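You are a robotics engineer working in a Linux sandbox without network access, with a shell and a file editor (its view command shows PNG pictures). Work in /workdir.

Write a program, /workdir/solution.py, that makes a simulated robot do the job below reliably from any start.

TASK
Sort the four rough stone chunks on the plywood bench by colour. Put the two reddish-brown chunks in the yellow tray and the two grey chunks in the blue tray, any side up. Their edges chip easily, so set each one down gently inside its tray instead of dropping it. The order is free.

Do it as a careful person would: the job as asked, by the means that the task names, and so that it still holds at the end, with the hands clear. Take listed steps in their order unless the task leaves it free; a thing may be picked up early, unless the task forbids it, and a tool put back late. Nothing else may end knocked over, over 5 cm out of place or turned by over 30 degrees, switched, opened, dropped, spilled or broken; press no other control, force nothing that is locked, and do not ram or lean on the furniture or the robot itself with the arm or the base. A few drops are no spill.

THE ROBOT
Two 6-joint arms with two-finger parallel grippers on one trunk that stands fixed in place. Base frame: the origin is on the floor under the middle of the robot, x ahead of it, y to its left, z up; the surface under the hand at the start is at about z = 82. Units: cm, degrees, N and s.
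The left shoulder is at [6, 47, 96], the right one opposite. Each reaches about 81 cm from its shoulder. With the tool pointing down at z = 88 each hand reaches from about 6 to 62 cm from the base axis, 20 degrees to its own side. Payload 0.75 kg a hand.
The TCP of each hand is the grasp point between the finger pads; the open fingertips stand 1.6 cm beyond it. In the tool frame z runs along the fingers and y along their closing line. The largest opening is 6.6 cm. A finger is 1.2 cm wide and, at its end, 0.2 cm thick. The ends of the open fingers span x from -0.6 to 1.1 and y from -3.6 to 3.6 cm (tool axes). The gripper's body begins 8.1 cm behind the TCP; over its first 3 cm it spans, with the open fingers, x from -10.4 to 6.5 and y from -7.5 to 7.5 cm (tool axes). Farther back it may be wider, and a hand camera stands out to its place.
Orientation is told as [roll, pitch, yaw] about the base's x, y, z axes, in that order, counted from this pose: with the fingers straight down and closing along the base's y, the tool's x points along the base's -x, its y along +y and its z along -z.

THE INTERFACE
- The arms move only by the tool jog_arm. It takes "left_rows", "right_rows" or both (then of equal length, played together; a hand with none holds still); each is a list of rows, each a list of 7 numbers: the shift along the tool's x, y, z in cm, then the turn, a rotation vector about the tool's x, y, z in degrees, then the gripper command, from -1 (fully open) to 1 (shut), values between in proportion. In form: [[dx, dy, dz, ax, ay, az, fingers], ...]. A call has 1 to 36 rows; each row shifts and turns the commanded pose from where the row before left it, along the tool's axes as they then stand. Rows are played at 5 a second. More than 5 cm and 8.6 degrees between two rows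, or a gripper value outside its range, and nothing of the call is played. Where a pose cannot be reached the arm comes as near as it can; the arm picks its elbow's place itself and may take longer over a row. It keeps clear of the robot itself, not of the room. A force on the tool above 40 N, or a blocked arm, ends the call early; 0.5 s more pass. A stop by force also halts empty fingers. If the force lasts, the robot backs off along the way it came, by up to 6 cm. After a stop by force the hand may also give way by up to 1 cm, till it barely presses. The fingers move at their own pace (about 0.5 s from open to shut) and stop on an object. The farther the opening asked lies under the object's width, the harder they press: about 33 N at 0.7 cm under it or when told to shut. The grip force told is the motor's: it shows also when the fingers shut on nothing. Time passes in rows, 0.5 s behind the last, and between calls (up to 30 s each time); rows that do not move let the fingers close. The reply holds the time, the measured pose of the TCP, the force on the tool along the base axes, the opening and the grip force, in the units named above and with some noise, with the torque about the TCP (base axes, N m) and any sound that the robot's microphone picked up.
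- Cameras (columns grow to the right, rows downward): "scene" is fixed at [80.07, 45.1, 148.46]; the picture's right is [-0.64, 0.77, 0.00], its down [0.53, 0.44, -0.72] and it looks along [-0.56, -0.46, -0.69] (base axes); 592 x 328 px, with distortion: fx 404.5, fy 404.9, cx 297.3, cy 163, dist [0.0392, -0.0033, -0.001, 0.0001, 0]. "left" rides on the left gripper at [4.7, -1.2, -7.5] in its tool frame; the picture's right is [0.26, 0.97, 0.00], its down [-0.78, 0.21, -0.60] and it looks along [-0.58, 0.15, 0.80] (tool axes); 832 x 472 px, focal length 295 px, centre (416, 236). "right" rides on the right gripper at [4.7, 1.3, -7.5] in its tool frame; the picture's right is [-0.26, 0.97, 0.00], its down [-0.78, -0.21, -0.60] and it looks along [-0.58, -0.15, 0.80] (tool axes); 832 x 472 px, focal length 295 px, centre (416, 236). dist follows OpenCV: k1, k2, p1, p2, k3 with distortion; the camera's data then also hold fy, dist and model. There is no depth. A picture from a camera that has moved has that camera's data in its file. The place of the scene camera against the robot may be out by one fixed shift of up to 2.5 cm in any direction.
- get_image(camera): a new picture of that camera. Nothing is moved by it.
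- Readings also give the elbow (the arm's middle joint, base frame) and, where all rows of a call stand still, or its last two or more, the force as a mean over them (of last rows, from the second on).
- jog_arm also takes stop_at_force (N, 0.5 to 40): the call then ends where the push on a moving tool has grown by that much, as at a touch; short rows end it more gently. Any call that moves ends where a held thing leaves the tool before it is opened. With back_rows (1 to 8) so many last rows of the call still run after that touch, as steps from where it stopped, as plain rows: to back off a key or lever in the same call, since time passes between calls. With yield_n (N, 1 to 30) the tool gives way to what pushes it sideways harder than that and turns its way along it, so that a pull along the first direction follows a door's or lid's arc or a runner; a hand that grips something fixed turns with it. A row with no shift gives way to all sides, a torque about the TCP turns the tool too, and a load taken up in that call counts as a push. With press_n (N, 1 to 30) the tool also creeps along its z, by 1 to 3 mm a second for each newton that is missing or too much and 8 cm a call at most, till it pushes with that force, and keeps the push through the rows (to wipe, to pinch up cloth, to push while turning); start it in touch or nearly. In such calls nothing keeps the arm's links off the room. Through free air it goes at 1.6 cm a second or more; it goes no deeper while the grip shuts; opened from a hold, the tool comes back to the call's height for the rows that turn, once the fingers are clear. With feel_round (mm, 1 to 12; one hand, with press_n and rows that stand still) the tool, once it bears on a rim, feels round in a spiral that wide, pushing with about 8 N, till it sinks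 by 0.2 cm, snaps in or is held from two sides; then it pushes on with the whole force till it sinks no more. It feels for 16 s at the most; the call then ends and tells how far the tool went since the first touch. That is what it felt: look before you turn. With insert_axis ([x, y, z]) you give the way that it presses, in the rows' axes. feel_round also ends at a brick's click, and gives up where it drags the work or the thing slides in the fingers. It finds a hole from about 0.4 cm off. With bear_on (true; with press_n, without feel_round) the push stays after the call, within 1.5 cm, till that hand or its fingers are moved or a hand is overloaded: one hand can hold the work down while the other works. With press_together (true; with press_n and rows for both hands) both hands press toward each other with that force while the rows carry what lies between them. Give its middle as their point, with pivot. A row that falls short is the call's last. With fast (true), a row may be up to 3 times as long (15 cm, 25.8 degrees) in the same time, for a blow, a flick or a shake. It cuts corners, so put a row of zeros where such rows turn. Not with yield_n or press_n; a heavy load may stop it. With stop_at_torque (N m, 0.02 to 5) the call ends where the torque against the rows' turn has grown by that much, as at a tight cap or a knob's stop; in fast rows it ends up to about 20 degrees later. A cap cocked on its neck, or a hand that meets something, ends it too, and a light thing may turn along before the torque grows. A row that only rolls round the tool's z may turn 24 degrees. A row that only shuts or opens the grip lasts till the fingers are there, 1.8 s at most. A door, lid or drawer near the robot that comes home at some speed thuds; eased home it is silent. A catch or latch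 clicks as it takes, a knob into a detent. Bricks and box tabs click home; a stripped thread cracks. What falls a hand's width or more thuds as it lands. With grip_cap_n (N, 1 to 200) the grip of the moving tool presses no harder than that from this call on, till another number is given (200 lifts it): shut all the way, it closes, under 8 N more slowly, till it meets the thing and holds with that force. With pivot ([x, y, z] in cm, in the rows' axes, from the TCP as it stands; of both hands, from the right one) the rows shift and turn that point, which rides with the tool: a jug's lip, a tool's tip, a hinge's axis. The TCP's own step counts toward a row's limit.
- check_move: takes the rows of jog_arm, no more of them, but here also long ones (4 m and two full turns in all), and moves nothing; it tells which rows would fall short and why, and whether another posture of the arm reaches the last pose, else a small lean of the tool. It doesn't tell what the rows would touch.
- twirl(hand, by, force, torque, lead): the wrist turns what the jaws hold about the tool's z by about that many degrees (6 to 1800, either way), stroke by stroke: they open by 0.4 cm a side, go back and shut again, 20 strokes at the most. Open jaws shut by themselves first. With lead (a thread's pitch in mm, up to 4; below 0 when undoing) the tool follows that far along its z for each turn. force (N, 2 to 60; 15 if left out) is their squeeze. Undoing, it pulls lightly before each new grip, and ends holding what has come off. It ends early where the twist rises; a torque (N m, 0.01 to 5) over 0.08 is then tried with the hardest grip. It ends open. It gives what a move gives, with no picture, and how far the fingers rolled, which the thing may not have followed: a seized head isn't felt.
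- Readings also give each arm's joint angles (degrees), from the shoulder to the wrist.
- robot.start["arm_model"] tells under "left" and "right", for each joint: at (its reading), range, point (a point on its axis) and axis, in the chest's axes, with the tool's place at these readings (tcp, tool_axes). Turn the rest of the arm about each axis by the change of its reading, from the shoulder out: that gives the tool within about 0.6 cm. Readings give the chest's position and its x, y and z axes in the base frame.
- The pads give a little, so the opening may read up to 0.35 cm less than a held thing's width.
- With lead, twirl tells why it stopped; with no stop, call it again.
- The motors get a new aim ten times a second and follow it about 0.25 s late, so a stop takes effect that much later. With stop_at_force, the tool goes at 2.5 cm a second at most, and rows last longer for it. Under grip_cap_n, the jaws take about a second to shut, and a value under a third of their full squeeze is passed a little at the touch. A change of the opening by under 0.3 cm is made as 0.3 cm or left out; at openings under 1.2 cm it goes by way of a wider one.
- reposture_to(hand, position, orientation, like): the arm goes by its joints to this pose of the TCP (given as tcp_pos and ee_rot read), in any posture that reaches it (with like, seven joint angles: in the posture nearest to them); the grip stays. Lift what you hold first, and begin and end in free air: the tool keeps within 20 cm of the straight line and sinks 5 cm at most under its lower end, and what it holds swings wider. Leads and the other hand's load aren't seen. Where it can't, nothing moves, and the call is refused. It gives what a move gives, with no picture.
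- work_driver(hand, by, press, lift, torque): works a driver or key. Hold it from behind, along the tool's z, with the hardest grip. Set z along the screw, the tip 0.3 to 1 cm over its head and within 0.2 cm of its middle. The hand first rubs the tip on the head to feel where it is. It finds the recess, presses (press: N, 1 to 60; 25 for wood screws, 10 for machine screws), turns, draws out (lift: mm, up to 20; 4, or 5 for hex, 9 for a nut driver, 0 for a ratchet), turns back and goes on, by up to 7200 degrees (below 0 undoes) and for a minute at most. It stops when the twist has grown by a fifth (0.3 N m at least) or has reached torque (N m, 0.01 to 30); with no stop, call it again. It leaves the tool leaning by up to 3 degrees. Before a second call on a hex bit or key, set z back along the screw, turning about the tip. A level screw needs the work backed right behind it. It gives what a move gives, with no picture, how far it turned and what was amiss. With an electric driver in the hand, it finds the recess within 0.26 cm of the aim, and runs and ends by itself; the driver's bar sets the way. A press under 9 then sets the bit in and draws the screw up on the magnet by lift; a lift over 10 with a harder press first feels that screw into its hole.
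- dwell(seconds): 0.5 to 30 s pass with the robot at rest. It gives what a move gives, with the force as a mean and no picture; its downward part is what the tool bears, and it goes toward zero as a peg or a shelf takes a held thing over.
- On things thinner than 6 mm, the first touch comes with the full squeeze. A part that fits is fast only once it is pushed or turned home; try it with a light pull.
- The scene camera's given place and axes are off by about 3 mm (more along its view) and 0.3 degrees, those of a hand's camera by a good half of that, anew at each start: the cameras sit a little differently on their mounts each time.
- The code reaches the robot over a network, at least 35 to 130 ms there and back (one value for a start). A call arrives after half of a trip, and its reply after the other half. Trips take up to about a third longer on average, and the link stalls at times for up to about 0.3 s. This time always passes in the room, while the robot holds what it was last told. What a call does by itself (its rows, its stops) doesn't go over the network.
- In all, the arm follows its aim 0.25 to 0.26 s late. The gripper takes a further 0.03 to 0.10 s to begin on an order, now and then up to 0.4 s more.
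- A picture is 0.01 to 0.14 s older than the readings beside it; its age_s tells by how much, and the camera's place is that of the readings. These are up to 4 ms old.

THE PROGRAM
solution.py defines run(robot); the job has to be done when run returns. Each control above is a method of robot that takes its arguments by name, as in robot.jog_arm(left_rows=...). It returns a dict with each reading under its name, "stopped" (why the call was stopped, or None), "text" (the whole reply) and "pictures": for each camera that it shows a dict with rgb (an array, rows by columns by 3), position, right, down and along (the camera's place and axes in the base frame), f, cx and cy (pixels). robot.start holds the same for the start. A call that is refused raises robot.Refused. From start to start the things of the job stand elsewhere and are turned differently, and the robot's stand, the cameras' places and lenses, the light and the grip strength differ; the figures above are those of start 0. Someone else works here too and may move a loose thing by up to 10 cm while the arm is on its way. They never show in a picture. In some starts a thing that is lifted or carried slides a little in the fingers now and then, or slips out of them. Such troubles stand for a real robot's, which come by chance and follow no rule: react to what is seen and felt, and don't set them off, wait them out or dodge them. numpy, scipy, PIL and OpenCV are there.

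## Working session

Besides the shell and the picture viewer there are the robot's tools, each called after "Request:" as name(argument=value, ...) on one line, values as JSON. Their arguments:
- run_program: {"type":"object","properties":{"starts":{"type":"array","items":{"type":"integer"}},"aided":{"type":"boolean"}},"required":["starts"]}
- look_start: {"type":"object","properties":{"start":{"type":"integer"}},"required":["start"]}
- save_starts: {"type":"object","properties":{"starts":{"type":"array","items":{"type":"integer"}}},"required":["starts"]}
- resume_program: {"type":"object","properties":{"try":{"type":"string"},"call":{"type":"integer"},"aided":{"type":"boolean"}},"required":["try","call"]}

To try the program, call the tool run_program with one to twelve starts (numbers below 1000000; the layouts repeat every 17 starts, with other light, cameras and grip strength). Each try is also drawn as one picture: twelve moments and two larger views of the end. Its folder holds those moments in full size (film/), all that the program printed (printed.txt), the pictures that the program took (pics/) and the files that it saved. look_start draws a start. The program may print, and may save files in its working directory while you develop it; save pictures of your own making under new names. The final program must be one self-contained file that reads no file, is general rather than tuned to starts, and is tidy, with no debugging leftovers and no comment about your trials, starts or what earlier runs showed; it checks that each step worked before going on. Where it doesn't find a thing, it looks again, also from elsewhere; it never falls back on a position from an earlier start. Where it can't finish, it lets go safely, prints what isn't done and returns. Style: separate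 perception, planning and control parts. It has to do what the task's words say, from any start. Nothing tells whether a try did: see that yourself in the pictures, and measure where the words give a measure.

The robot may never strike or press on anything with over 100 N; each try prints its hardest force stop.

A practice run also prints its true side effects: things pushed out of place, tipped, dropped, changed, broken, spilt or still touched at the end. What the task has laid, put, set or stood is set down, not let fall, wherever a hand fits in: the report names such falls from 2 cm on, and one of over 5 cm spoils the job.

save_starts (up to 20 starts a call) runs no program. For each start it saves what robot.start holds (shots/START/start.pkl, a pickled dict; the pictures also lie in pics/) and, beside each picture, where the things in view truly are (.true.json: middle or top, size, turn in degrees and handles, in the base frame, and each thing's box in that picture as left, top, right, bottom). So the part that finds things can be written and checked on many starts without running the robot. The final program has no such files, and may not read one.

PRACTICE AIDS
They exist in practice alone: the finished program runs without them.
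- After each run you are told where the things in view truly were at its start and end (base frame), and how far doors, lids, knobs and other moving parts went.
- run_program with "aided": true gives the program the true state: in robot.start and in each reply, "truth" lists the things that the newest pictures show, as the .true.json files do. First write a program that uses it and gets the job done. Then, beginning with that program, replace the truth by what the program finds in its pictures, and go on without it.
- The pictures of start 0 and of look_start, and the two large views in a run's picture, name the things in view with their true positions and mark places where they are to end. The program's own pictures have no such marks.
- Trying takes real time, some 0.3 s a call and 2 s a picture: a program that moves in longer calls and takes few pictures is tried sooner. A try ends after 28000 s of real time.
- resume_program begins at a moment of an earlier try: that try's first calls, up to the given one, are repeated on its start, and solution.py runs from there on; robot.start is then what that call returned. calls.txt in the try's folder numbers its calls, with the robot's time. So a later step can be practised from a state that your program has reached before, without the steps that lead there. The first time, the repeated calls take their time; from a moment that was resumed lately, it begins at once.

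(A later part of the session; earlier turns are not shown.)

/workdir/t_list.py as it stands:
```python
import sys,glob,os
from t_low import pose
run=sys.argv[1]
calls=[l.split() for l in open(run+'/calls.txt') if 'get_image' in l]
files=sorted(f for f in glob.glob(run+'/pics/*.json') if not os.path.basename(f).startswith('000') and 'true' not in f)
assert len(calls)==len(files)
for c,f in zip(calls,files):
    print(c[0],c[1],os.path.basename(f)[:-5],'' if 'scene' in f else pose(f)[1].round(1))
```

View /workdir/m1.png

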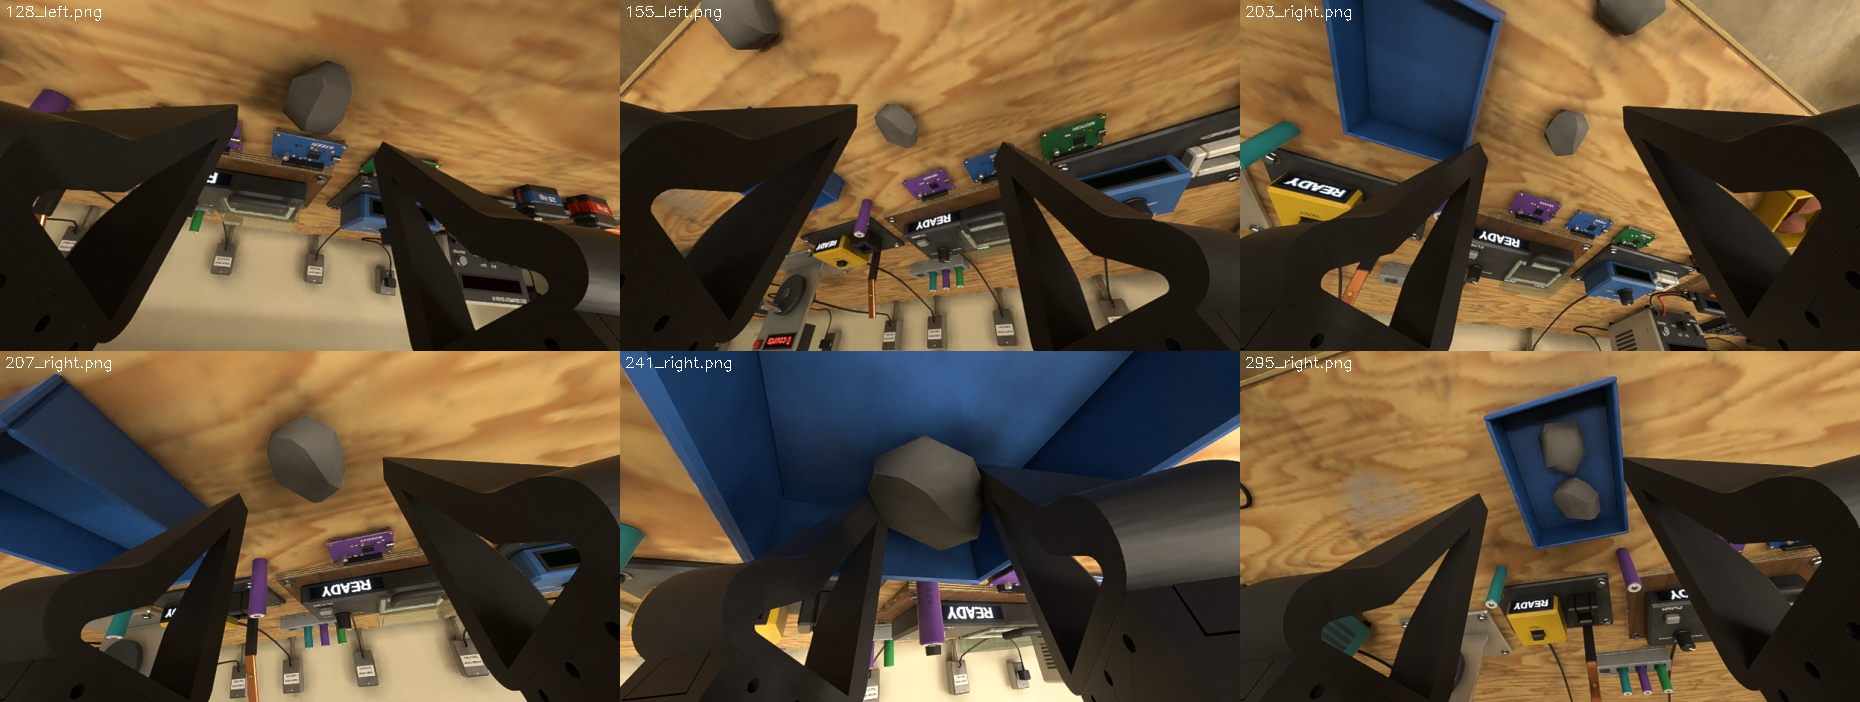

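Request:
run_program(starts=[350829,352530,354231,355932,357633,359334,361035,362736,364437,366138,367839,369540])

```text
start 350829: the program ran to its end; ended at 248 s after 232 calls; force stops 0; side effects: none; picture: runs/055_start350829/film.png
truly, at the start (base frame, cm): rock sample middle [33.5, 15.9, 83.5], turned 84.0 degrees; parts tray middle [35.7, 28.1, 84.0], turned -89.0 degrees; rock sample middle [35.6, 7.5, 83.5], turned -73.0 degrees; parts tray middle [45.8, -8.1, 84.0], turned -92.0 degrees; rock sample middle [48.8, 28.3, 83.5], turned -149.0 degrees; rock sample middle [47.2, 5.9, 83.5], turned 68.0 degrees; blue servo horn middle [55.4, 36.5, 86.3], turned to -40.0 degrees (shut -80.0, open 80.0); battery cell middle [55.7, -12.0, 85.2], turned -70.0 degrees; circuit board middle [55.9, 0.0, 82.8], turned -89.0 degrees; servo middle [55.7, 38.0, 83.8], turned -86.0 degrees; red servo horn middle [56.0, 44.6, 86.3], turned to 50.0 degrees (shut -80.0, open 80.0); circuit board middle [55.9, 10.0, 82.8], turned -90.0 degrees; servo middle [55.7, 46.0, 83.8], turned -96.0 degrees; circuit board middle [55.9, 20.0, 82.8], turned -92.0 degrees; servo tester dial middle [70.0, 29.0, 88.2], turned to 0.0 degrees (shut 0.0, open 120.0); board programmer flash key middle [69.2, -2.5, 86.5], slid to -0.0 (shut 0.0, open 0.3)
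truly, at the end (base frame, cm): rock sample middle [36.1, 30.9, 83.9], turned 87.0 degrees; parts tray middle [36.0, 27.9, 84.0], turned -89.0 degrees; rock sample middle [45.6, -3.8, 83.9], turned -95.0 degrees; parts tray middle [45.6, -8.1, 84.0], turned -93.0 degrees; rock sample middle [36.0, 24.9, 83.9], turned 141.0 degrees; rock sample middle [45.3, -10.2, 83.9], turned 89.0 degrees; blue servo horn middle [55.4, 36.5, 86.3], turned to -40.0 degrees (shut -80.0, open 80.0); red servo horn middle [56.0, 44.6, 86.3], turned to 50.0 degrees (shut -80.0, open 80.0); servo middle [55.7, 46.0, 83.8], turned -96.0 degrees; servo middle [55.7, 38.0, 83.8], turned -86.0 degrees; battery cell middle [55.7, -30.0, 85.2], turned -70.0 degrees; soldering station switch middle [53.8, -59.0, 86.0], turned to -0.0 degrees (shut 0.0, open 24.0); iron lead middle [39.7, -67.1, 82.7]; circuit board middle [55.9, 20.0, 82.8], turned -92.0 degrees; soldering station middle [62.0, -64.0, 87.5], turned -90.0 degrees; encoder test rig zero key middle [73.3, -46.0, 99.5], slid to -0.0 (shut 0.0, open 0.3)
truly, parts that move: blue servo horn turns from -80 (shut) to 80 (open) degrees: -40 at the start, -40 to -40 on the way, -40 at the end; red servo horn turns from -80 (shut) to 80 (open) degrees: 50 at the start, 50 to 50 on the way, 50 at the end; servo tester dial turns from 0 (shut) to 120 (open) degrees: 0 at the start, 0 to 0 on the way, 0 at the end; board programmer flash key slides from 0 (shut) to 3 (open) mm: -0 at the start, -0 to -0 on the way, -0 at the end; cell tester contact arm turns from 0 (shut) to 110 (open) degrees: 110 at the start, 110 to 110 on the way, 110 at the end; cell tester test key slides from 0 (shut) to 3 (open) mm: -0 at the start, -0 to -0 on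 the way, -0 at the end; board programmer firmware dial turns from 0 (shut) to 120 (open) degrees: 0 at the start, 0 to 0 on the way, 0 at the end; board programmer safety lid turns from 0 (shut) to 100 (open) degrees: -0 at the start, -0 to -0 on the way, -0 at the end
no chunk lies where one was expected
Done: 2 of 2 red chunks are known to lie in the yellow tray.
Done: 2 of 2 grey chunks are known to lie in the blue tray.

start 352530: the program ran to its end; ended at 199 s after 197 calls; force stops 0; side effects: none; picture: runs/055_start352530/film.png
truly, at the start (base frame, cm): rock sample middle [33.1, 11.2, 83.5], turned -109.0 degrees; parts tray middle [40.5, 25.3, 84.0], turned -64.0 degrees; rock sample middle [37.1, 1.4, 83.5], turned 11.0 degrees; parts tray middle [46.0, -22.4, 84.0], turned 154.0 degrees; rock sample middle [45.9, 11.3, 83.5], turned 159.0 degrees; rock sample middle [46.7, -0.5, 83.5], turned 39.0 degrees; blue servo horn middle [58.7, 30.4, 86.3], turned to -40.0 degrees (shut -80.0, open 80.0); servo middle [59.0, 31.9, 83.8], turned -86.0 degrees; circuit board middle [59.2, 13.9, 82.8], turned -92.0 degrees; red servo horn middle [59.3, 38.5, 86.3], turned to 50.0 degrees (shut -80.0, open 80.0); servo middle [59.0, 39.9, 83.8], turned -96.0 degrees; circuit board middle [59.2, 3.9, 82.8], turned -90.0 degrees; battery cell middle [59.0, -18.1, 85.2], turned -70.0 degrees; servo tester dial middle [70.0, 19.0, 88.2], turned to 0.0 degrees (shut 0.0, open 120.0); circuit board middle [59.2, -6.1, 82.8], turned -89.0 degrees
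truly, at the end (base frame, cm): rock sample middle [41.7, 22.3, 83.9], turned 164.0 degrees; parts tray middle [40.2, 25.2, 84.0], turned -64.0 degrees; rock sample middle [48.9, -23.6, 83.9], turned -71.0 degrees; parts tray middle [46.1, -22.4, 84.0], turned 154.0 degrees; rock sample middle [39.1, 27.8, 83.9], turned 111.0 degrees; rock sample middle [43.6, -21.2, 83.9], turned -17.0 degrees; red servo horn middle [59.3, 38.5, 86.3], turned to 50.0 degrees (shut -80.0, open 80.0); battery cell middle [59.0, -36.1, 85.2], turned -70.0 degrees; servo middle [59.0, 39.9, 83.8], turned -96.0 degrees; blue servo horn middle [58.7, 30.4, 86.3], turned to -40.0 degrees (shut -80.0, open 80.0); servo middle [59.0, 31.9, 83.8], turned -86.0 degrees; iron lead middle [39.7, -77.1, 82.7]; battery cell middle [59.0, -18.1, 85.2], turned -70.0 degrees
truly, parts that move: blue servo horn turns from -80 (shut) to 80 (open) degrees: -40 at the start, -40 to -40 on the way, -40 at the end; red servo horn turns from -80 (shut) to 80 (open) degrees: 50 at the start, 50 to 50 on the way, 50 at the end; servo tester dial turns from 0 (shut) to 120 (open) degrees: 0 at the start, 0 to 0 on the way, 0 at the end; cell tester contact arm turns from 0 (shut) to 110 (open) degrees: 110 at the start, 110 to 110 on the way, 110 at the end; board programmer flash key slides from 0 (shut) to 3 (open) mm: -0 at the start, -0 to -0 on the way, -0 at the end; cell tester test key slides from 0 (shut) to 3 (open) mm: -0 at the start, -0 to -0 on the way, -0 at the end; board programmer firmware dial turns from 0 (shut) to 120 (open) degrees: 0 at the start, 0 to 0 on the way, 0 at the end; board programmer safety lid turns from 0 (shut) to 100 (open) degrees: -0 at the start, -0 to -0 on the way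, -0 at the end
the chunk is no longer where it was
Done: 2 of 2 red chunks are known to lie in the yellow tray.
Done: 2 of 2 grey chunks are known to lie in the blue tray.

start 354231: the program ran to its end; ended at 200 s after 187 calls; force stops 0; side effects: none; picture: runs/055_start354231/film.png
truly, at the start (base frame, cm): rock sample middle [38.9, 11.1, 83.5], turned -128.0 degrees; parts tray middle [43.6, 32.3, 84.0], turned -58.0 degrees; rock sample middle [34.5, -3.0, 83.5], turned 153.0 degrees; parts tray middle [41.6, -23.9, 84.0], turned -19.0 degrees; rock sample middle [48.4, 12.3, 83.5], turned 96.0 degrees; rock sample middle [43.7, 3.7, 83.5], turned 170.0 degrees; battery cell middle [55.0, -17.0, 85.2], turned -70.0 degrees; circuit board middle [55.2, -5.0, 82.8], turned -89.0 degrees; circuit board middle [55.2, 5.0, 82.8], turned -90.0 degrees; battery cell middle [55.0, -35.0, 85.2], turned -70.0 degrees; circuit board middle [55.2, 15.0, 82.8], turned -92.0 degrees; board programmer flash key middle [69.2, -7.5, 86.5], slid to -0.0 (shut 0.0, open 0.3); blue servo horn middle [54.7, 31.5, 86.3], turned to -40.0 degrees (shut -80.0, open 80.0); servo middle [55.0, 33.0, 83.8], turned -86.0 degrees; cell tester contact arm middle [72.4, -20.0, 93.5], turned to 110.0 degrees (shut 0.0, open 110.0); red servo horn middle [55.3, 39.6, 86.3], turned to 50.0 degrees (shut -80.0, open 80.0)
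truly, at the end (base frame, cm): rock sample middle [45.5, 29.1, 83.9], turned 111.0 degrees; parts tray middle [43.4, 32.3, 84.0], turned -58.0 degrees; rock sample middle [44.9, -24.5, 83.9], turned 95.0 degrees; parts tray middle [41.8, -23.8, 84.0], turned -19.0 degrees; rock sample middle [42.4, 33.9, 83.9], turned 0.0 degrees; rock sample middle [39.9, -22.9, 83.9], turned 148.0 degrees; red servo horn middle [55.3, 39.6, 86.3], turned to 50.0 degrees (shut -80.0, open 80.0); battery cell middle [55.0, -35.0, 85.2], turned -70.0 degrees; servo middle [55.0, 41.0, 83.8], turned -96.0 degrees; blue servo horn middle [54.7, 31.5, 86.3], turned to -40.0 degrees (shut -80.0, open 80.0); servo middle [55.0, 33.0, 83.8], turned -86.0 degrees; soldering station switch middle [53.8, -64.0, 86.0], turned to -0.0 degrees (shut 0.0, open 24.0); iron lead middle [39.7, -72.1, 82.7]; battery cell middle [55.0, -17.0, 85.2], turned -70.0 degrees; circuit board middle [55.2, 15.0, 82.8], turned -92.0 degrees; encoder test rig zero key middle [73.3, -51.0, 99.5], slid to -0.0 (shut 0.0, open 0.3)
truly, parts that move: board programmer flash key slides from 0 (shut) to 3 (open) mm: -0 at the start, -0 to -0 on the way, -0 at the end; blue servo horn turns from -80 (shut) to 80 (open) degrees: -40 at the start, -40 to -40 on the way, -40 at the end; cell tester contact arm turns from 0 (shut) to 110 (open) degrees: 110 at the start, 110 to 110 on the way, 110 at the end; red servo horn turns from -80 (shut) to 80 (open) degrees: 50 at the start, 50 to 50 on the way, 50 at the end; soldering station switch turns from 0 (shut) to 24 (open) degrees: -0 at the start, -0 to -0 on the way, -0 at the end; cell tester test key slides from 0 (shut) to 3 (open) mm: -0 at the start, -0 to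 -0 on the way, -0 at the end; servo tester dial turns from 0 (shut) to 120 (open) degrees: 0 at the start, 0 to 0 on the way, 0 at the end; board programmer safety lid turns from 0 (shut) to 100 (open) degrees: -0 at the start, -0 to -0 on the way, -0 at the end
Done: 2 of 2 red chunks are known to lie in the yellow tray.
Done: 2 of 2 grey chunks are known to lie in the blue tray.

start 355932: the program ran to its end; ended at 194 s after 186 calls; force stops 0; side effects: none; picture: runs/055_start355932/film.png
truly, at the start (base frame, cm): rock sample middle [33.4, 0.1, 83.5], turned -165.0 degrees; parts tray middle [39.5, 24.2, 84.0], turned -6.0 degrees; rock sample middle [34.2, -7.0, 83.5], turned -177.0 degrees; parts tray middle [38.9, -21.7, 84.0], turned 57.0 degrees; rock sample middle [45.6, 7.6, 83.5], turned 28.0 degrees; rock sample middle [42.0, -3.0, 83.5], turned 101.0 degrees; circuit board middle [55.5, 15.0, 82.8], turned -92.0 degrees; circuit board middle [55.5, 5.0, 82.8], turned -90.0 degrees; blue servo horn middle [55.0, 31.5, 86.3], turned to -40.0 degrees (shut -80.0, open 80.0); circuit board middle [55.5, -5.0, 82.8], turned -89.0 degrees; servo middle [55.3, 33.0, 83.8], turned -86.0 degrees; battery cell middle [55.3, -17.0, 85.2], turned -70.0 degrees; servo middle [55.3, 41.0, 83.8], turned -96.0 degrees; servo tester dial middle [70.0, 24.0, 88.2], turned to 0.0 degrees (shut 0.0, open 120.0); board programmer safety lid middle [71.3, 4.8, 87.6], turned to -0.0 degrees (shut 0.0, open 100.0); board programmer flash key middle [69.2, -7.5, 86.5], slid to -0.0 (shut 0.0, open 0.3)
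truly, at the end (base frame, cm): rock sample middle [36.5, 24.3, 83.9], turned -38.0 degrees; parts tray middle [39.5, 24.2, 84.0], turned -6.0 degrees; rock sample middle [40.6, -19.1, 83.9], turned -178.0 degrees; parts tray middle [38.6, -21.8, 84.0], turned 55.0 degrees; rock sample middle [42.6, 23.6, 83.9], turned 8.0 degrees; rock sample middle [36.9, -24.0, 83.9], turned 43.0 degrees; red servo horn middle [55.6, 39.6, 86.3], turned to 50.0 degrees (shut -80.0, open 80.0); battery cell middle [55.3, -35.0, 85.2], turned -70.0 degrees; servo middle [55.3, 41.0, 83.8], turned -96.0 degrees; blue servo horn middle [55.0, 31.5, 86.3], turned to -40.0 degrees (shut -80.0, open 80.0); servo middle [55.3, 33.0, 83.8], turned -86.0 degrees; soldering station switch middle [53.8, -64.0, 86.0], turned to -0.0 degrees (shut 0.0, open 24.0); iron lead middle [39.7, -72.1, 82.7]; battery cell middle [55.3, -17.0, 85.2], turned -70.0 degrees; circuit board middle [55.5, 15.0, 82.8], turned -92.0 degrees; encoder test rig zero key middle [73.3, -51.0, 99.5], slid to -0.0 (shut 0.0, open 0.3)
truly, parts that move: blue servo horn turns from -80 (shut) to 80 (open) degrees: -40 at the start, -40 to -40 on the way, -40 at the end; servo tester dial turns from 0 (shut) to 120 (open) degrees: 0 at the start, 0 to 0 on the way, 0 at the end; board programmer safety lid turns from 0 (shut) to 100 (open) degrees: -0 at the start, -0 to -0 on the way, -0 at the end; board programmer flash key slides from 0 (shut) to 3 (open) mm: -0 at the start, -0 to -0 on the way, -0 at the end; cell tester test key slides from 0 (shut) to 3 (open) mm: -0 at the start, -0 to -0 on the way, -0 at the end; cell tester contact arm turns from 0 (shut) to 110 (open) degrees: 110 at the start, 110 to 110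 on the way, 110 at the end; red servo horn turns from -80 (shut) to 80 (open) degrees: 50 at the start, 50 to 50 on the way, 50 at the end; encoder test rig handwheel turns from 0 (shut) to 360 (open) degrees: 0 at the start, 0 to 0 on the way, 0 at the end
Done: 2 of 2 red chunks are known to lie in the yellow tray.
Done: 2 of 2 grey chunks are known to lie in the blue tray.

start 357633: the program ran to its end; ended at 185 s after 186 calls; force stops 0; side effects: none; picture: runs/055_start357633/film.png
truly, at the start (base frame, cm): rock sample middle [33.3, -1.6, 83.5], turned -101.0 degrees; parts tray middle [46.6, 25.9, 84.0], turned -82.0 degrees; rock sample middle [35.8, -9.4, 83.5], turned 58.0 degrees; parts tray middle [42.8, -24.4, 84.0], turned -121.0 degrees; rock sample middle [40.6, 13.2, 83.5], turned 148.0 degrees; rock sample middle [45.1, -9.8, 83.5], turned -151.0 degrees; blue servo horn middle [58.7, 24.8, 86.3], turned to -40.0 degrees (shut -80.0, open 80.0); circuit board middle [59.2, 8.3, 82.8], turned -92.0 degrees; servo middle [59.0, 26.3, 83.8], turned -86.0 degrees; circuit board middle [59.2, -1.7, 82.8], turned -90.0 degrees; battery cell middle [59.0, -23.7, 85.2], turned -70.0 degrees; servo middle [59.0, 34.3, 83.8], turned -96.0 degrees; servo tester dial middle [70.0, 19.0, 88.2], turned to 0.0 degrees (shut 0.0, open 120.0); circuit board middle [59.2, -11.7, 82.8], turned -89.0 degrees; board programmer safety lid middle [71.3, -0.2, 87.6], turned to -0.0 degrees (shut 0.0, open 100.0); battery cell middle [59.0, -41.7, 85.2], turned -70.0 degrees
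truly, at the end (base frame, cm): rock sample middle [45.8, 29.4, 83.9], turned -99.0 degrees; parts tray middle [46.4, 25.8, 84.0], turned -82.0 degrees; rock sample middle [41.3, -26.8, 83.9], turned 9.0 degrees; parts tray middle [42.9, -24.3, 84.0], turned -121.0 degrees; rock sample middle [46.8, 22.9, 83.9], turned 133.0 degrees; rock sample middle [44.5, -21.6, 83.9], turned -121.0 degrees; battery cell middle [59.0, -41.7, 85.2], turned -70.0 degrees; red servo horn middle [59.3, 32.9, 86.3], turned to 50.0 degrees (shut -80.0, open 80.0); servo middle [59.0, 34.3, 83.8], turned -96.0 degrees; servo middle [59.0, 26.3, 83.8], turned -86.0 degrees; battery cell middle [59.0, -23.7, 85.2], turned -70.0 degrees; iron lead middle [39.7, -77.1, 82.7]
truly, parts that move: blue servo horn turns from -80 (shut) to 80 (open) degrees: -40 at the start, -40 to -40 on the way, -40 at the end; servo tester dial turns from 0 (shut) to 120 (open) degrees: 0 at the start, 0 to 0 on the way, 0 at the end; board programmer safety lid turns from 0 (shut) to 100 (open) degrees: -0 at the start, -0 to -0 on the way, -0 at the end; cell tester test key slides from 0 (shut) to 3 (open) mm: -0 at the start, -0 to -0 on the way, -0 at the end; cell tester contact arm turns from 0 (shut) to 110 (open) degrees: 110 at the start, 110 to 110 on the way, 110 at the end; board programmer flash key slides from 0 (shut) to 3 (open) mm: -0 at the start, -0 to -0 on the way, -0 at the end; red servo horn turns from -80 (shut) to 80 (open) degrees: 50 at the start, 50 to 50 on the way, 50 at the end; board programmer firmware dial turns from 0 (shut) to 120 (open) degrees: 0 at the start, 0 to 0 on the way, 0 at the end
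Done: 2 of 2 red chunks are known to lie in the yellow tray.
Done: 2 of 2 grey chunks are known to lie in the blue tray.

start 359334: the program ran to its end; ended at 302 s after 288 calls; force stops 0; side effects: none; picture: runs/055_start359334/film.png
truly, at the start (base frame, cm): rock sample middle [43.6, -6.1, 83.5], turned -114.0 degrees; parts tray middle [39.8, 17.1, 84.0], turned 153.0 degrees; rock sample middle [39.8, -16.8, 83.5], turned -168.0 degrees; parts tray middle [43.4, -39.2, 84.0], turned -171.0 degrees; rock sample middle [52.3, -6.5, 83.5], turned 12.0 degrees; rock sample middle [48.1, -18.0, 83.5], turned 92.0 degrees; battery cell middle [59.0, -31.6, 85.2], turned -70.0 degrees; circuit board middle [59.2, -19.6, 82.8], turned -89.0 degrees; circuit board middle [59.2, -9.6, 82.8], turned -90.0 degrees; blue servo horn middle [58.7, 16.9, 86.3], turned to -40.0 degrees (shut -80.0, open 80.0); battery cell middle [59.0, -49.6, 85.2], turned -70.0 degrees; circuit board middle [59.2, 0.4, 82.8], turned -92.0 degrees; servo middle [59.0, 18.4, 83.8], turned -86.0 degrees; cell tester test key middle [70.2, -23.0, 86.7], slid to -0.0 (shut 0.0, open 0.3); cell tester contact arm middle [72.4, -15.0, 93.5], turned to 110.0 degrees (shut 0.0, open 110.0); red servo horn middle [59.3, 25.0, 86.3], turned to 50.0 degrees (shut -80.0, open 80.0)
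truly, at the end (base frame, cm): rock sample middle [43.0, 16.6, 83.9], turned -99.0 degrees; parts tray middle [39.5, 17.0, 84.0], turned 153.0 degrees; rock sample middle [46.8, -38.4, 83.9], turned -172.0 degrees; parts tray middle [43.4, -39.2, 84.0], turned -171.0 degrees; rock sample middle [37.3, 18.5, 83.9], turned -10.0 degrees; rock sample middle [41.2, -39.5, 83.9], turned 154.0 degrees; soldering station switch middle [53.8, -59.0, 86.0], turned to -0.0 degrees (shut 0.0, open 24.0); iron lead middle [39.7, -67.1, 82.7]; battery cell middle [59.0, -49.6, 85.2], turned -70.0 degrees; battery cell middle [59.0, -31.6, 85.2], turned -70.0 degrees; red servo horn middle [59.3, 25.0, 86.3], turned to 50.0 degrees (shut -80.0, open 80.0); servo middle [59.0, 26.4, 83.8], turned -96.0 degrees; soldering station middle [62.0, -64.0, 87.5], turned -90.0 degrees; blue servo horn middle [58.7, 16.9, 86.3], turned to -40.0 degrees (shut -80.0, open 80.0); servo middle [59.0, 18.4, 83.8], turned -86.0 degrees; circuit board middle [59.2, -19.6, 82.8], turned -89.0 degrees
truly, parts that move: blue servo horn turns from -80 (shut) to 80 (open) degrees: -40 at the start, -40 to -40 on the way, -40 at the end; cell tester test key slides from 0 (shut) to 3 (open) mm: -0 at the start, -0 to -0 on the way, -0 at the end; cell tester contact arm turns from 0 (shut) to 110 (open) degrees: 110 at the start, 110 to 110 on the way, 110 at the end; red servo horn turns from -80 (shut) to 80 (open) degrees: 50 at the start, 50 to 50 on the way, 50 at the end; encoder test rig handwheel turns from 0 (shut) to 360 (open) degrees: 0 at the start, 0 to 0 on the way, 0 at the end; soldering station heat dial turns from 0 (shut) to 120 (open) degrees: 0 at the start, 0 to 0 on the way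, 0 at the end; servo tester dial turns from 0 (shut) to 120 (open) degrees: 0 at the start, 0 to 0 on the way, 0 at the end; board programmer safety lid turns from 0 (shut) to 100 (open) degrees: -0 at the start, -0 to -0 on the way, -0 at the end
the chunk slipped out of the fingers
Done: 2 of 2 red chunks are known to lie in the yellow tray.
Done: 2 of 2 grey chunks are known to lie in the blue tray.

start 361035: the program ran to its end; ended at 284 s after 243 calls; force stops 0; side effects: none; picture: runs/055_start361035/film.png
truly, at the start (base frame, cm): rock sample middle [42.8, 12.2, 83.5], turned -97.0 degrees; parts tray middle [45.2, 30.1, 84.0], turned 68.0 degrees; rock sample middle [41.2, 2.1, 83.5], turned -97.0 degrees; parts tray middle [43.9, -14.3, 84.0], turned 33.0 degrees; rock sample middle [50.2, 13.1, 83.5], turned -166.0 degrees; rock sample middle [55.6, 6.2, 83.5], turned 160.0 degrees; battery cell middle [64.0, -12.9, 85.2], turned -70.0 degrees; circuit board middle [64.2, -0.9, 82.8], turned -89.0 degrees; battery cell middle [64.0, -30.9, 85.2], turned -70.0 degrees; circuit board middle [64.2, 9.1, 82.8], turned -90.0 degrees; board programmer flash key middle [74.2, -7.5, 86.5], slid to -0.0 (shut 0.0, open 0.3); cell tester contact arm middle [77.4, -20.0, 93.5], turned to 110.0 degrees (shut 0.0, open 110.0); circuit board middle [64.2, 19.1, 82.8], turned -92.0 degrees
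truly, at the end (base frame, cm): rock sample middle [46.4, 32.9, 83.9], turned 89.0 degrees; parts tray middle [45.3, 30.1, 84.0], turned 68.0 degrees; rock sample middle [46.5, -13.1, 83.9], turned -145.0 degrees; parts tray middle [43.9, -15.1, 84.0], turned 32.0 degrees; rock sample middle [43.6, 26.5, 83.9], turned 63.0 degrees; rock sample middle [41.4, -16.2, 83.9], turned 95.0 degrees; red servo horn middle [64.3, 43.7, 86.3], turned to 50.0 degrees (shut -80.0, open 80.0); blue servo horn middle [63.7, 35.6, 86.3], turned to -40.0 degrees (shut -80.0, open 80.0); servo middle [64.0, 45.1, 83.8], turned -96.0 degrees; iron lead middle [44.7, -72.1, 82.7]; servo middle [64.0, 37.1, 83.8], turned -86.0 degrees; soldering station switch middle [58.8, -64.0, 86.0], turned to -0.0 degrees (shut 0.0, open 24.0); battery cell middle [64.0, -30.9, 85.2], turned -70.0 degrees
truly, parts that move: board programmer flash key slides from 0 (shut) to 3 (open) mm: -0 at the start, -0 to -0 on the way, -0 at the end; cell tester contact arm turns from 0 (shut) to 110 (open) degrees: 110 at the start, 110 to 110 on the way, 110 at the end; blue servo horn turns from -80 (shut) to 80 (open) degrees: -40 at the start, -40 to -40 on the way, -40 at the end; red servo horn turns from -80 (shut) to 80 (open) degrees: 50 at the start, 50 to 50 on the way, 50 at the end; board programmer firmware dial turns from 0 (shut) to 120 (open) degrees: 0 at the start, 0 to 0 on the way, 0 at the end; servo tester dial turns from 0 (shut) to 120 (open) degrees: 0 at the start, 0 to 0 on the way, 0 at the end; board programmer safety lid turns from 0 (shut) to 100 (open) degrees: -0 at the start, -0 to -0 on the way, -0 at the end; cell tester test key slides from 0 (shut) to 3 (open) mm: -0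 at the start, -0 to -0 on the way, -0 at the end
the chunk is no longer where it was
Done: 2 of 2 red chunks are known to lie in the yellow tray.
Done: 2 of 2 grey chunks are known to lie in the blue tray.

start 362736: the program ran to its end; ended at 217 s after 194 calls; force stops 0; side effects: none; picture: runs/055_start362736/film.png
truly, at the start (base frame, cm): rock sample middle [42.5, 15.6, 83.5], turned 33.0 degrees; parts tray middle [39.6, 29.8, 84.0], turned 122.0 degrees; rock sample middle [34.8, 3.6, 83.5], turned -140.0 degrees; parts tray middle [39.2, -24.6, 84.0], turned 5.0 degrees; rock sample middle [34.0, 11.9, 83.5], turned -132.0 degrees; rock sample middle [47.0, -6.6, 83.5], turned -136.0 degrees; battery cell middle [55.2, -22.0, 85.2], turned -70.0 degrees; circuit board middle [55.4, -10.0, 82.8], turned -89.0 degrees; blue servo horn middle [54.9, 26.5, 86.3], turned to -40.0 degrees (shut -80.0, open 80.0); circuit board middle [55.4, 10.0, 82.8], turned -92.0 degrees; circuit board middle [55.4, 0.0, 82.8], turned -90.0 degrees; servo middle [55.2, 28.0, 83.8], turned -86.0 degrees; red servo horn middle [55.5, 34.6, 86.3], turned to 50.0 degrees (shut -80.0, open 80.0); servo middle [55.2, 36.0, 83.8], turned -96.0 degrees; board programmer flash key middle [69.2, -12.5, 86.5], slid to -0.0 (shut 0.0, open 0.3); servo tester dial middle [70.0, 19.0, 88.2], turned to 0.0 degrees (shut 0.0, open 120.0)
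truly, at the end (base frame, cm): rock sample middle [41.3, 26.7, 83.9], turned -7.0 degrees; parts tray middle [39.6, 29.8, 84.0], turned 122.0 degrees; rock sample middle [36.6, -24.9, 83.9], turned 119.0 degrees; parts tray middle [39.3, -24.8, 84.0], turned 5.0 degrees; rock sample middle [38.1, 31.9, 83.9], turned -69.0 degrees; rock sample middle [42.6, -24.2, 83.9], turned -126.0 degrees; battery cell middle [55.2, -40.0, 85.2], turned -70.0 degrees; red servo horn middle [55.5, 34.6, 86.3], turned to 50.0 degrees (shut -80.0, open 80.0); servo middle [55.2, 36.0, 83.8], turned -96.0 degrees; blue servo horn middle [54.9, 26.5, 86.3], turned to -40.0 degrees (shut -80.0, open 80.0); servo middle [55.2, 28.0, 83.8], turned -86.0 degrees; battery cell middle [55.2, -22.0, 85.2], turned -70.0 degrees; iron lead middle [39.7, -77.1, 82.7]
truly, parts that move: blue servo horn turns from -80 (shut) to 80 (open) degrees: -40 at the start, -40 to -40 on the way, -40 at the end; red servo horn turns from -80 (shut) to 80 (open) degrees: 50 at the start, 50 to 50 on the way, 50 at the end; board programmer flash key slides from 0 (shut) to 3 (open) mm: -0 at the start, -0 to -0 on the way, -0 at the end; servo tester dial turns from 0 (shut) to 120 (open) degrees: 0 at the start, 0 to 0 on the way, 0 at the end; cell tester contact arm turns from 0 (shut) to 110 (open) degrees: 110 at the start, 110 to 110 on the way, 110 at the end; cell tester test key slides from 0 (shut) to 3 (open) mm: -0 at the start, -0 to -0 on the way, -0 at the end; board programmer safety lid turns from 0 (shut) to 100 (open) degrees: -0 at the start, -0 to -0 on the way, -0 at the end; board programmer firmware dial turns from 0 (shut) to 120 (open) degrees: 0 at the start, 0 to 0 on the way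, 0 at the end
the chunk is no longer where it was
Done: 2 of 2 red chunks are known to lie in the yellow tray.
Done: 2 of 2 grey chunks are known to lie in the blue tray.

start 364437: the program ran to its end; ended at 194 s after 187 calls; force stops 0; side effects: none; picture: runs/055_start364437/film.png
truly, at the start (base frame, cm): rock sample middle [36.1, 6.1, 83.5], turned 128.0 degrees; parts tray middle [38.3, 22.5, 84.0], turned -42.0 degrees; rock sample middle [35.4, -2.5, 83.5], turned -107.0 degrees; parts tray middle [40.0, -22.5, 84.0], turned 90.0 degrees; rock sample middle [44.4, 3.7, 83.5], turned -172.0 degrees; rock sample middle [46.6, -3.7, 83.5], turned 38.0 degrees; battery cell middle [54.1, -22.0, 85.2], turned -70.0 degrees; circuit board middle [54.3, -10.0, 82.8], turned -89.0 degrees; circuit board middle [54.3, 0.0, 82.8], turned -90.0 degrees; circuit board middle [54.3, 10.0, 82.8], turned -92.0 degrees; blue servo horn middle [53.8, 26.5, 86.3], turned to -40.0 degrees (shut -80.0, open 80.0); battery cell middle [54.1, -40.0, 85.2], turned -70.0 degrees; servo middle [54.1, 28.0, 83.8], turned -86.0 degrees; board programmer flash key middle [69.2, -12.5, 86.5], slid to -0.0 (shut 0.0, open 0.3); red servo horn middle [54.4, 34.6, 86.3], turned to 50.0 degrees (shut -80.0, open 80.0); cell tester contact arm middle [72.4, -25.0, 93.5], turned to 110.0 degrees (shut 0.0, open 110.0)
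truly, at the end (base frame, cm): rock sample middle [41.2, 19.9, 83.9], turned 150.0 degrees; parts tray middle [38.4, 22.5, 84.0], turned -42.0 degrees; rock sample middle [40.2, -19.1, 83.9], turned -94.0 degrees; parts tray middle [40.1, -22.4, 84.0], turned 91.0 degrees; rock sample middle [36.5, 24.1, 83.9], turned 142.0 degrees; rock sample middle [40.1, -25.0, 83.9], turned 73.0 degrees; battery cell middle [54.1, -40.0, 85.2], turned -70.0 degrees; servo middle [54.1, 36.0, 83.8], turned -96.0 degrees; servo middle [54.1, 28.0, 83.8], turned -86.0 degrees; battery cell middle [54.1, -22.0, 85.2], turned -70.0 degrees; iron lead middle [39.7, -77.1, 82.7]
truly, parts that move: blue servo horn turns from -80 (shut) to 80 (open) degrees: -40 at the start, -40 to -40 on the way, -40 at the end; board programmer flash key slides from 0 (shut) to 3 (open) mm: -0 at the start, -0 to -0 on the way, -0 at the end; red servo horn turns from -80 (shut) to 80 (open) degrees: 50 at the start, 50 to 50 on the way, 50 at the end; cell tester contact arm turns from 0 (shut) to 110 (open) degrees: 110 at the start, 110 to 110 on the way, 110 at the end; cell tester test key slides from 0 (shut) to 3 (open) mm: -0 at the start, -0 to -0 on the way, -0 at the end; servo tester dial turns from 0 (shut) to 120 (open) degrees: 0 at the start, 0 to 0 on the way, 0 at the end; board programmer safety lid turns from 0 (shut) to 100 (open) degrees: -0 at the start, -0 to -0 on the way, -0 at the end; board programmer firmware dial turns from 0 (shut) to 120 (open) degrees: 0 at the start, 0 to 0 on the way, 0 at the end
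Done: 2 of 2 red chunks are known to lie in the yellow tray.
Done: 2 of 2 grey chunks are known to lie in the blue tray.

start 366138: the program ran to its end; ended at 255 s after 220 calls; force stops 0; side effects: none; picture: runs/055_start366138/film.png
truly, at the start (base frame, cm): rock sample middle [35.2, 8.6, 83.5], turned 22.0 degrees; parts tray middle [37.4, 33.4, 84.0], turned 69.0 degrees; rock sample middle [37.0, 0.8, 83.5], turned -56.0 degrees; parts tray middle [44.3, -18.3, 84.0], turned 80.0 degrees; rock sample middle [46.6, 12.4, 83.5], turned 14.0 degrees; rock sample middle [48.1, 2.3, 83.5], turned -85.0 degrees; battery cell middle [55.4, -17.0, 85.2], turned -70.0 degrees; circuit board middle [55.6, -5.0, 82.8], turned -89.0 degrees; circuit board middle [55.6, 5.0, 82.8], turned -90.0 degrees; blue servo horn middle [55.1, 31.5, 86.3], turned to -40.0 degrees (shut -80.0, open 80.0); circuit board middle [55.6, 15.0, 82.8], turned -92.0 degrees; battery cell middle [55.4, -35.0, 85.2], turned -70.0 degrees; servo middle [55.4, 33.0, 83.8], turned -86.0 degrees; board programmer flash key middle [69.2, -7.5, 86.5], slid to -0.0 (shut 0.0, open 0.3); red servo horn middle [55.7, 39.6, 86.3], turned to 50.0 degrees (shut -80.0, open 80.0); cell tester contact arm middle [72.4, -20.0, 93.5], turned to 110.0 degrees (shut 0.0, open 110.0)
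truly, at the end (base frame, cm): rock sample middle [35.6, 29.6, 83.9], turned -52.0 degrees; parts tray middle [37.0, 33.6, 84.0], turned 70.0 degrees; rock sample middle [43.4, -20.1, 83.9], turned -27.0 degrees; parts tray middle [44.3, -18.2, 84.0], turned 80.0 degrees; rock sample middle [37.5, 34.6, 83.9], turned -118.0 degrees; rock sample middle [43.8, -14.0, 83.9], turned 0.0 degrees; red servo horn middle [55.7, 39.6, 86.3], turned to 50.0 degrees (shut -80.0, open 80.0); servo middle [55.4, 41.0, 83.8], turned -96.0 degrees; blue servo horn middle [55.1, 31.5, 86.3], turned to -40.0 degrees (shut -80.0, open 80.0); battery cell middle [55.4, -35.0, 85.2], turned -70.0 degrees; servo middle [55.4, 33.0, 83.8], turned -86.0 degrees; soldering station switch middle [53.8, -64.0, 86.0], turned to -0.0 degrees (shut 0.0, open 24.0); iron lead middle [39.7, -72.1, 82.7]; battery cell middle [55.4, -17.0, 85.2], turned -70.0 degrees; circuit board middle [55.6, 15.0, 82.8], turned -92.0 degrees; encoder test rig zero key middle [73.3, -51.0, 99.5], slid to -0.0 (shut 0.0, open 0.3)
truly, parts that move: blue servo horn turns from -80 (shut) to 80 (open) degrees: -40 at the start, -40 to -40 on the way, -40 at the end; board programmer flash key slides from 0 (shut) to 3 (open) mm: -0 at the start, -0 to -0 on the way, -0 at the end; red servo horn turns from -80 (shut) to 80 (open) degrees: 50 at the start, 50 to 50 on the way, 50 at the end; cell tester contact arm turns from 0 (shut) to 110 (open) degrees: 110 at the start, 110 to 110 on the way, 110 at the end; soldering station switch turns from 0 (shut) to 24 (open) degrees: -0 at the start, -0 to -0 on the way, -0 at the end; cell tester test key slides from 0 (shut) to 3 (open) mm: -0 at the start, -0 to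 -0 on the way, -0 at the end; servo tester dial turns from 0 (shut) to 120 (open) degrees: 0 at the start, 0 to 0 on the way, 0 at the end; board programmer safety lid turns from 0 (shut) to 100 (open) degrees: -0 at the start, -0 to -0 on the way, -0 at the end
the chunk is no longer where it was
the chunk slipped out of the fingers
Done: 2 of 2 red chunks are known to lie in the yellow tray.
Done: 2 of 2 grey chunks are known to lie in the blue tray.

start 367839: the program ran to its end; ended at 253 s after 228 calls; force stops 0; side effects: none; picture: runs/055_start367839/film.png
truly, at the start (base frame, cm): rock sample middle [44.8, 9.2, 83.5], turned -80.0 degrees; parts tray middle [46.5, 36.5, 84.0], turned -139.0 degrees; rock sample middle [37.8, -4.9, 83.5], turned -93.0 degrees; parts tray middle [50.9, -18.6, 84.0], turned 3.0 degrees; rock sample middle [54.1, 14.1, 83.5], turned 0.0 degrees; rock sample middle [56.4, 8.0, 83.5], turned -2.0 degrees; circuit board middle [64.2, 18.8, 82.8], turned -92.0 degrees; blue servo horn middle [63.7, 35.3, 86.3], turned to -40.0 degrees (shut -80.0, open 80.0); circuit board middle [64.2, 8.8, 82.8], turned -90.0 degrees; battery cell middle [64.0, -13.2, 85.2], turned -70.0 degrees; servo middle [64.0, 36.8, 83.8], turned -86.0 degrees; circuit board middle [64.2, -1.2, 82.8], turned -89.0 degrees
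truly, at the end (base frame, cm): rock sample middle [48.5, 38.5, 83.9], turned 91.0 degrees; parts tray middle [46.1, 36.8, 84.0], turned -139.0 degrees; rock sample middle [54.2, -18.1, 83.9], turned -180.0 degrees; parts tray middle [50.9, -18.6, 84.0], turned 2.0 degrees; rock sample middle [43.6, 34.6, 83.9], turned 70.0 degrees; rock sample middle [47.9, -18.3, 83.9], turned -95.0 degrees; red servo horn middle [64.3, 43.4, 86.3], turned to 50.0 degrees (shut -80.0, open 80.0); blue servo horn middle [63.7, 35.3, 86.3], turned to -40.0 degrees (shut -80.0, open 80.0); iron lead middle [44.7, -72.1, 82.7]; servo middle [64.0, 44.8, 83.8], turned -96.0 degrees; servo middle [64.0, 36.8, 83.8], turned -86.0 degrees; soldering station switch middle [58.8, -64.0, 86.0], turned to -0.0 degrees (shut 0.0, open 24.0); battery cell middle [64.0, -31.2, 85.2], turned -70.0 degrees
truly, parts that move: blue servo horn turns from -80 (shut) to 80 (open) degrees: -40 at the start, -40 to -40 on the way, -40 at the end; red servo horn turns from -80 (shut) to 80 (open) degrees: 50 at the start, 50 to 50 on the way, 50 at the end; soldering station switch turns from 0 (shut) to 24 (open) degrees: -0 at the start, -0 to -0 on the way, -0 at the end; soldering station heat dial turns from 0 (shut) to 120 (open) degrees: 0 at the start, 0 to 0 on the way, 0 at the end; cell tester contact arm turns from 0 (shut) to 110 (open) degrees: 110 at the start, 110 to 110 on the way, 110 at the end; cell tester test key slides from 0 (shut) to 3 (open) mm: -0 at the start, -0 to -0 on the way, -0 at the end; board programmer flash key slides from 0 (shut) to 3 (open) mm: -0 at the start, -0 to -0 on the way, -0 at the end; board programmer firmware dial turns from 0 (shut) to 120 (open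) degrees: 0 at the start, 0 to 0 on the way, 0 at the end
Done: 2 of 2 red chunks are known to lie in the yellow tray.
Done: 2 of 2 grey chunks are known to lie in the blue tray.

start 369540: the program ran to its end; ended at 238 s after 207 calls; force stops 0; side effects: none; picture: runs/055_start369540/film.png
truly, at the start (base frame, cm): rock sample middle [33.8, 3.9, 83.5], turned 2.0 degrees; parts tray middle [37.9, 18.3, 84.0], turned 65.0 degrees; rock sample middle [37.8, -2.8, 83.5], turned -159.0 degrees; parts tray middle [44.6, -27.3, 84.0], turned 91.0 degrees; rock sample middle [46.6, 3.8, 83.5], turned -140.0 degrees; rock sample middle [45.6, -6.7, 83.5], turned -76.0 degrees; battery cell middle [54.9, -22.0, 85.2], turned -70.0 degrees; circuit board middle [55.1, -10.0, 82.8], turned -89.0 degrees; circuit board middle [55.1, 10.0, 82.8], turned -92.0 degrees; blue servo horn middle [54.6, 26.5, 86.3], turned to -40.0 degrees (shut -80.0, open 80.0); circuit board middle [55.1, 0.0, 82.8], turned -90.0 degrees; servo middle [54.9, 28.0, 83.8], turned -86.0 degrees; red servo horn middle [55.2, 34.6, 86.3], turned to 50.0 degrees (shut -80.0, open 80.0); servo middle [54.9, 36.0, 83.8], turned -96.0 degrees; board programmer flash key middle [69.2, -12.5, 86.5], slid to -0.0 (shut 0.0, open 0.3); servo tester dial middle [70.0, 19.0, 88.2], turned to 0.0 degrees (shut 0.0, open 120.0)
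truly, at the end (base frame, cm): rock sample middle [36.1, 14.7, 83.9], turned 47.0 degrees; parts tray middle [37.9, 18.3, 84.0], turned 65.0 degrees; rock sample middle [44.6, -29.3, 83.9], turned -151.0 degrees; parts tray middle [44.7, -27.3, 84.0], turned 91.0 degrees; rock sample middle [39.2, 21.4, 84.3], turned 66.0 degrees; rock sample middle [44.2, -23.6, 83.9], turned 21.0 degrees; battery cell middle [54.9, -40.0, 85.2], turned -70.0 degrees; red servo horn middle [55.2, 34.6, 86.3], turned to 50.0 degrees (shut -80.0, open 80.0); servo middle [54.9, 36.0, 83.8], turned -96.0 degrees; blue servo horn middle [54.6, 26.5, 86.3], turned to -40.0 degrees (shut -80.0, open 80.0); servo middle [54.9, 28.0, 83.8], turned -86.0 degrees; battery cell middle [54.9, -22.0, 85.2], turned -70.0 degrees; soldering station switch middle [53.8, -69.0, 86.0], turned to -0.0 degrees (shut 0.0, open 24.0); iron lead middle [39.7, -77.1, 82.7]; cell tester test key middle [70.2, -33.0, 86.7], slid to -0.0 (shut 0.0, open 0.3)
truly, parts that move: blue servo horn turns from -80 (shut) to 80 (open) degrees: -40 at the start, -40 to -40 on the way, -40 at the end; red servo horn turns from -80 (shut) to 80 (open) degrees: 50 at the start, 50 to 50 on the way, 50 at the end; board programmer flash key slides from 0 (shut) to 3 (open) mm: -0 at the start, -0 to -0 on the way, -0 at the end; servo tester dial turns from 0 (shut) to 120 (open) degrees: 0 at the start, 0 to 0 on the way, 0 at the end; cell tester contact arm turns from 0 (shut) to 110 (open) degrees: 110 at the start, 110 to 110 on the way, 110 at the end; cell tester test key slides from 0 (shut) to 3 (open) mm: -0 at the start, -0 to -0 on the way, -0 at the end; soldering station switch turns from 0 (shut) to 24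 (open) degrees: -0 at the start, -0 to -0 on the way, -0 at the end; board programmer safety lid turns from 0 (shut) to 100 (open) degrees: -0 at the start, -0 to -0 on the way, -0 at the end
the chunk slipped out of the fingers
Done: 2 of 2 red chunks are known to lie in the yellow tray.
Done: 2 of 2 grey chunks are known to lie in the blue tray.
```

```bash
cd /workdir && python t_list.py runs/055_start369540 | cut -c1-80 | tail -42 && python - <<'E'
import glob,cv2,numpy as np
tiles=[]
for d in sorted(glob.glob('runs/054_*')+glob.glob('runs/055_*')):
    f=sorted(glob.glob(d+'/film/*.png'))[-1]; im=cv2.imread(f)
    h,w=im.shape[:2]; im=im[int(.22*h):int(.98*h),int(.27*w):int(.85*w)]
    im=cv2.resize(im,(330,250),interpolation=cv2.INTER_CUBIC); cv2.putText(im,d.split('start')[1],(4,16),0,.55,(255,255,255),2); tiles.append(im)
cv2.imwrite('m2.png',np.vstack([np.hstack(tiles[i:i+6]) for i in range(0,24,6)]))
E
cat runs/054_*/printed.txt runs/055_*/printed.txt | sort | uniq -c
```

```text
3 6.2 004_scene 
5 9.9 006_right [ 44.5 -32.2 100.1]
8 17.3 010_left [ 39.9  22.1 100.3]
11 24.9 014_right [ 43.4 -11.1  98.3]
13 27.9 017_right [44.6 -7.6 96.8]
15 29.6 019_right [45.5 -6.7 89.7]
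25 37.3 030_right [45.7 -6.3 83.8]
30 45.4 037_right [ 44.4 -29.9  90.1]
32 47.3 039_right [ 44.1 -23.7  91.1]
47 59.8 056_right [ 44.8 -23.3  84.4]
51 65.2 061_right [ 44.7 -31.1  98.6]
53 68.3 064_right [35.  -6.7 98.2]
55 71.7 066_right [37.2 -2.7 96.7]
57 73.3 068_right [37.6 -2.2 90.2]
68 81.7 081_right [37.6 -2.1 83.7]
74 90.0 089_right [ 44.7 -30.4  89.6]
90 104.4 107_right [ 44.8 -28.6  84.1]
94 110.5 112_right [ 44.6 -31.1  98.6]
97 117.5 116_left [31.1  8.  98.3]
99 121.5 119_left [33.8  6.  96.7]
101 123.1 121_left [34.5  5.7 89.7]
111 130.7 132_left [34.6  5.1 84. ]
116 137.4 138_left [39.7 23.  90.2]
118 139.3 140_left [36.4 16.5 91.1]
133 151.6 157_left [37.  15.8 84.3]
137 156.7 161_left [40.  23.1 99. ]
139 159.8 164_left [42.7  8.3 98.1]
141 162.7 166_left [44.6  6.4 96.9]
143 164.3 168_left [45.8  5.5 89.3]
154 172.8 180_left [46.8  4.2 83.9]
160 183.7 187_left [40.  23.  99.3]
162 186.8 189_left [41.9 11.4 98.3]
164 189.3 192_left [45.   9.7 97. ]
166 190.9 194_left [45.8  8.9 89.7]
177 199.6 206_left [46.2  7.8 83.8]
181 206.4 210_left [39.9 22.8 90. ]
183 208.2 212_left [39.  21.8 90.8]
199 221.6 230_left [39.5 21.3 84.1]
203 226.9 234_left [39.9 23.1 99.1]
206 234.4 238_right [ 44.5 -31.1  99.8]
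     24 Done: 2 of 2 grey chunks are known to lie in the blue tray.
     24 Done: 2 of 2 red chunks are known to lie in the yellow tray.
      4 no chunk lies where one was expected
      8 the chunk is no longer where it was
      7 the chunk slipped out of the fingers
      1 the fingers did not close on the chunk
```

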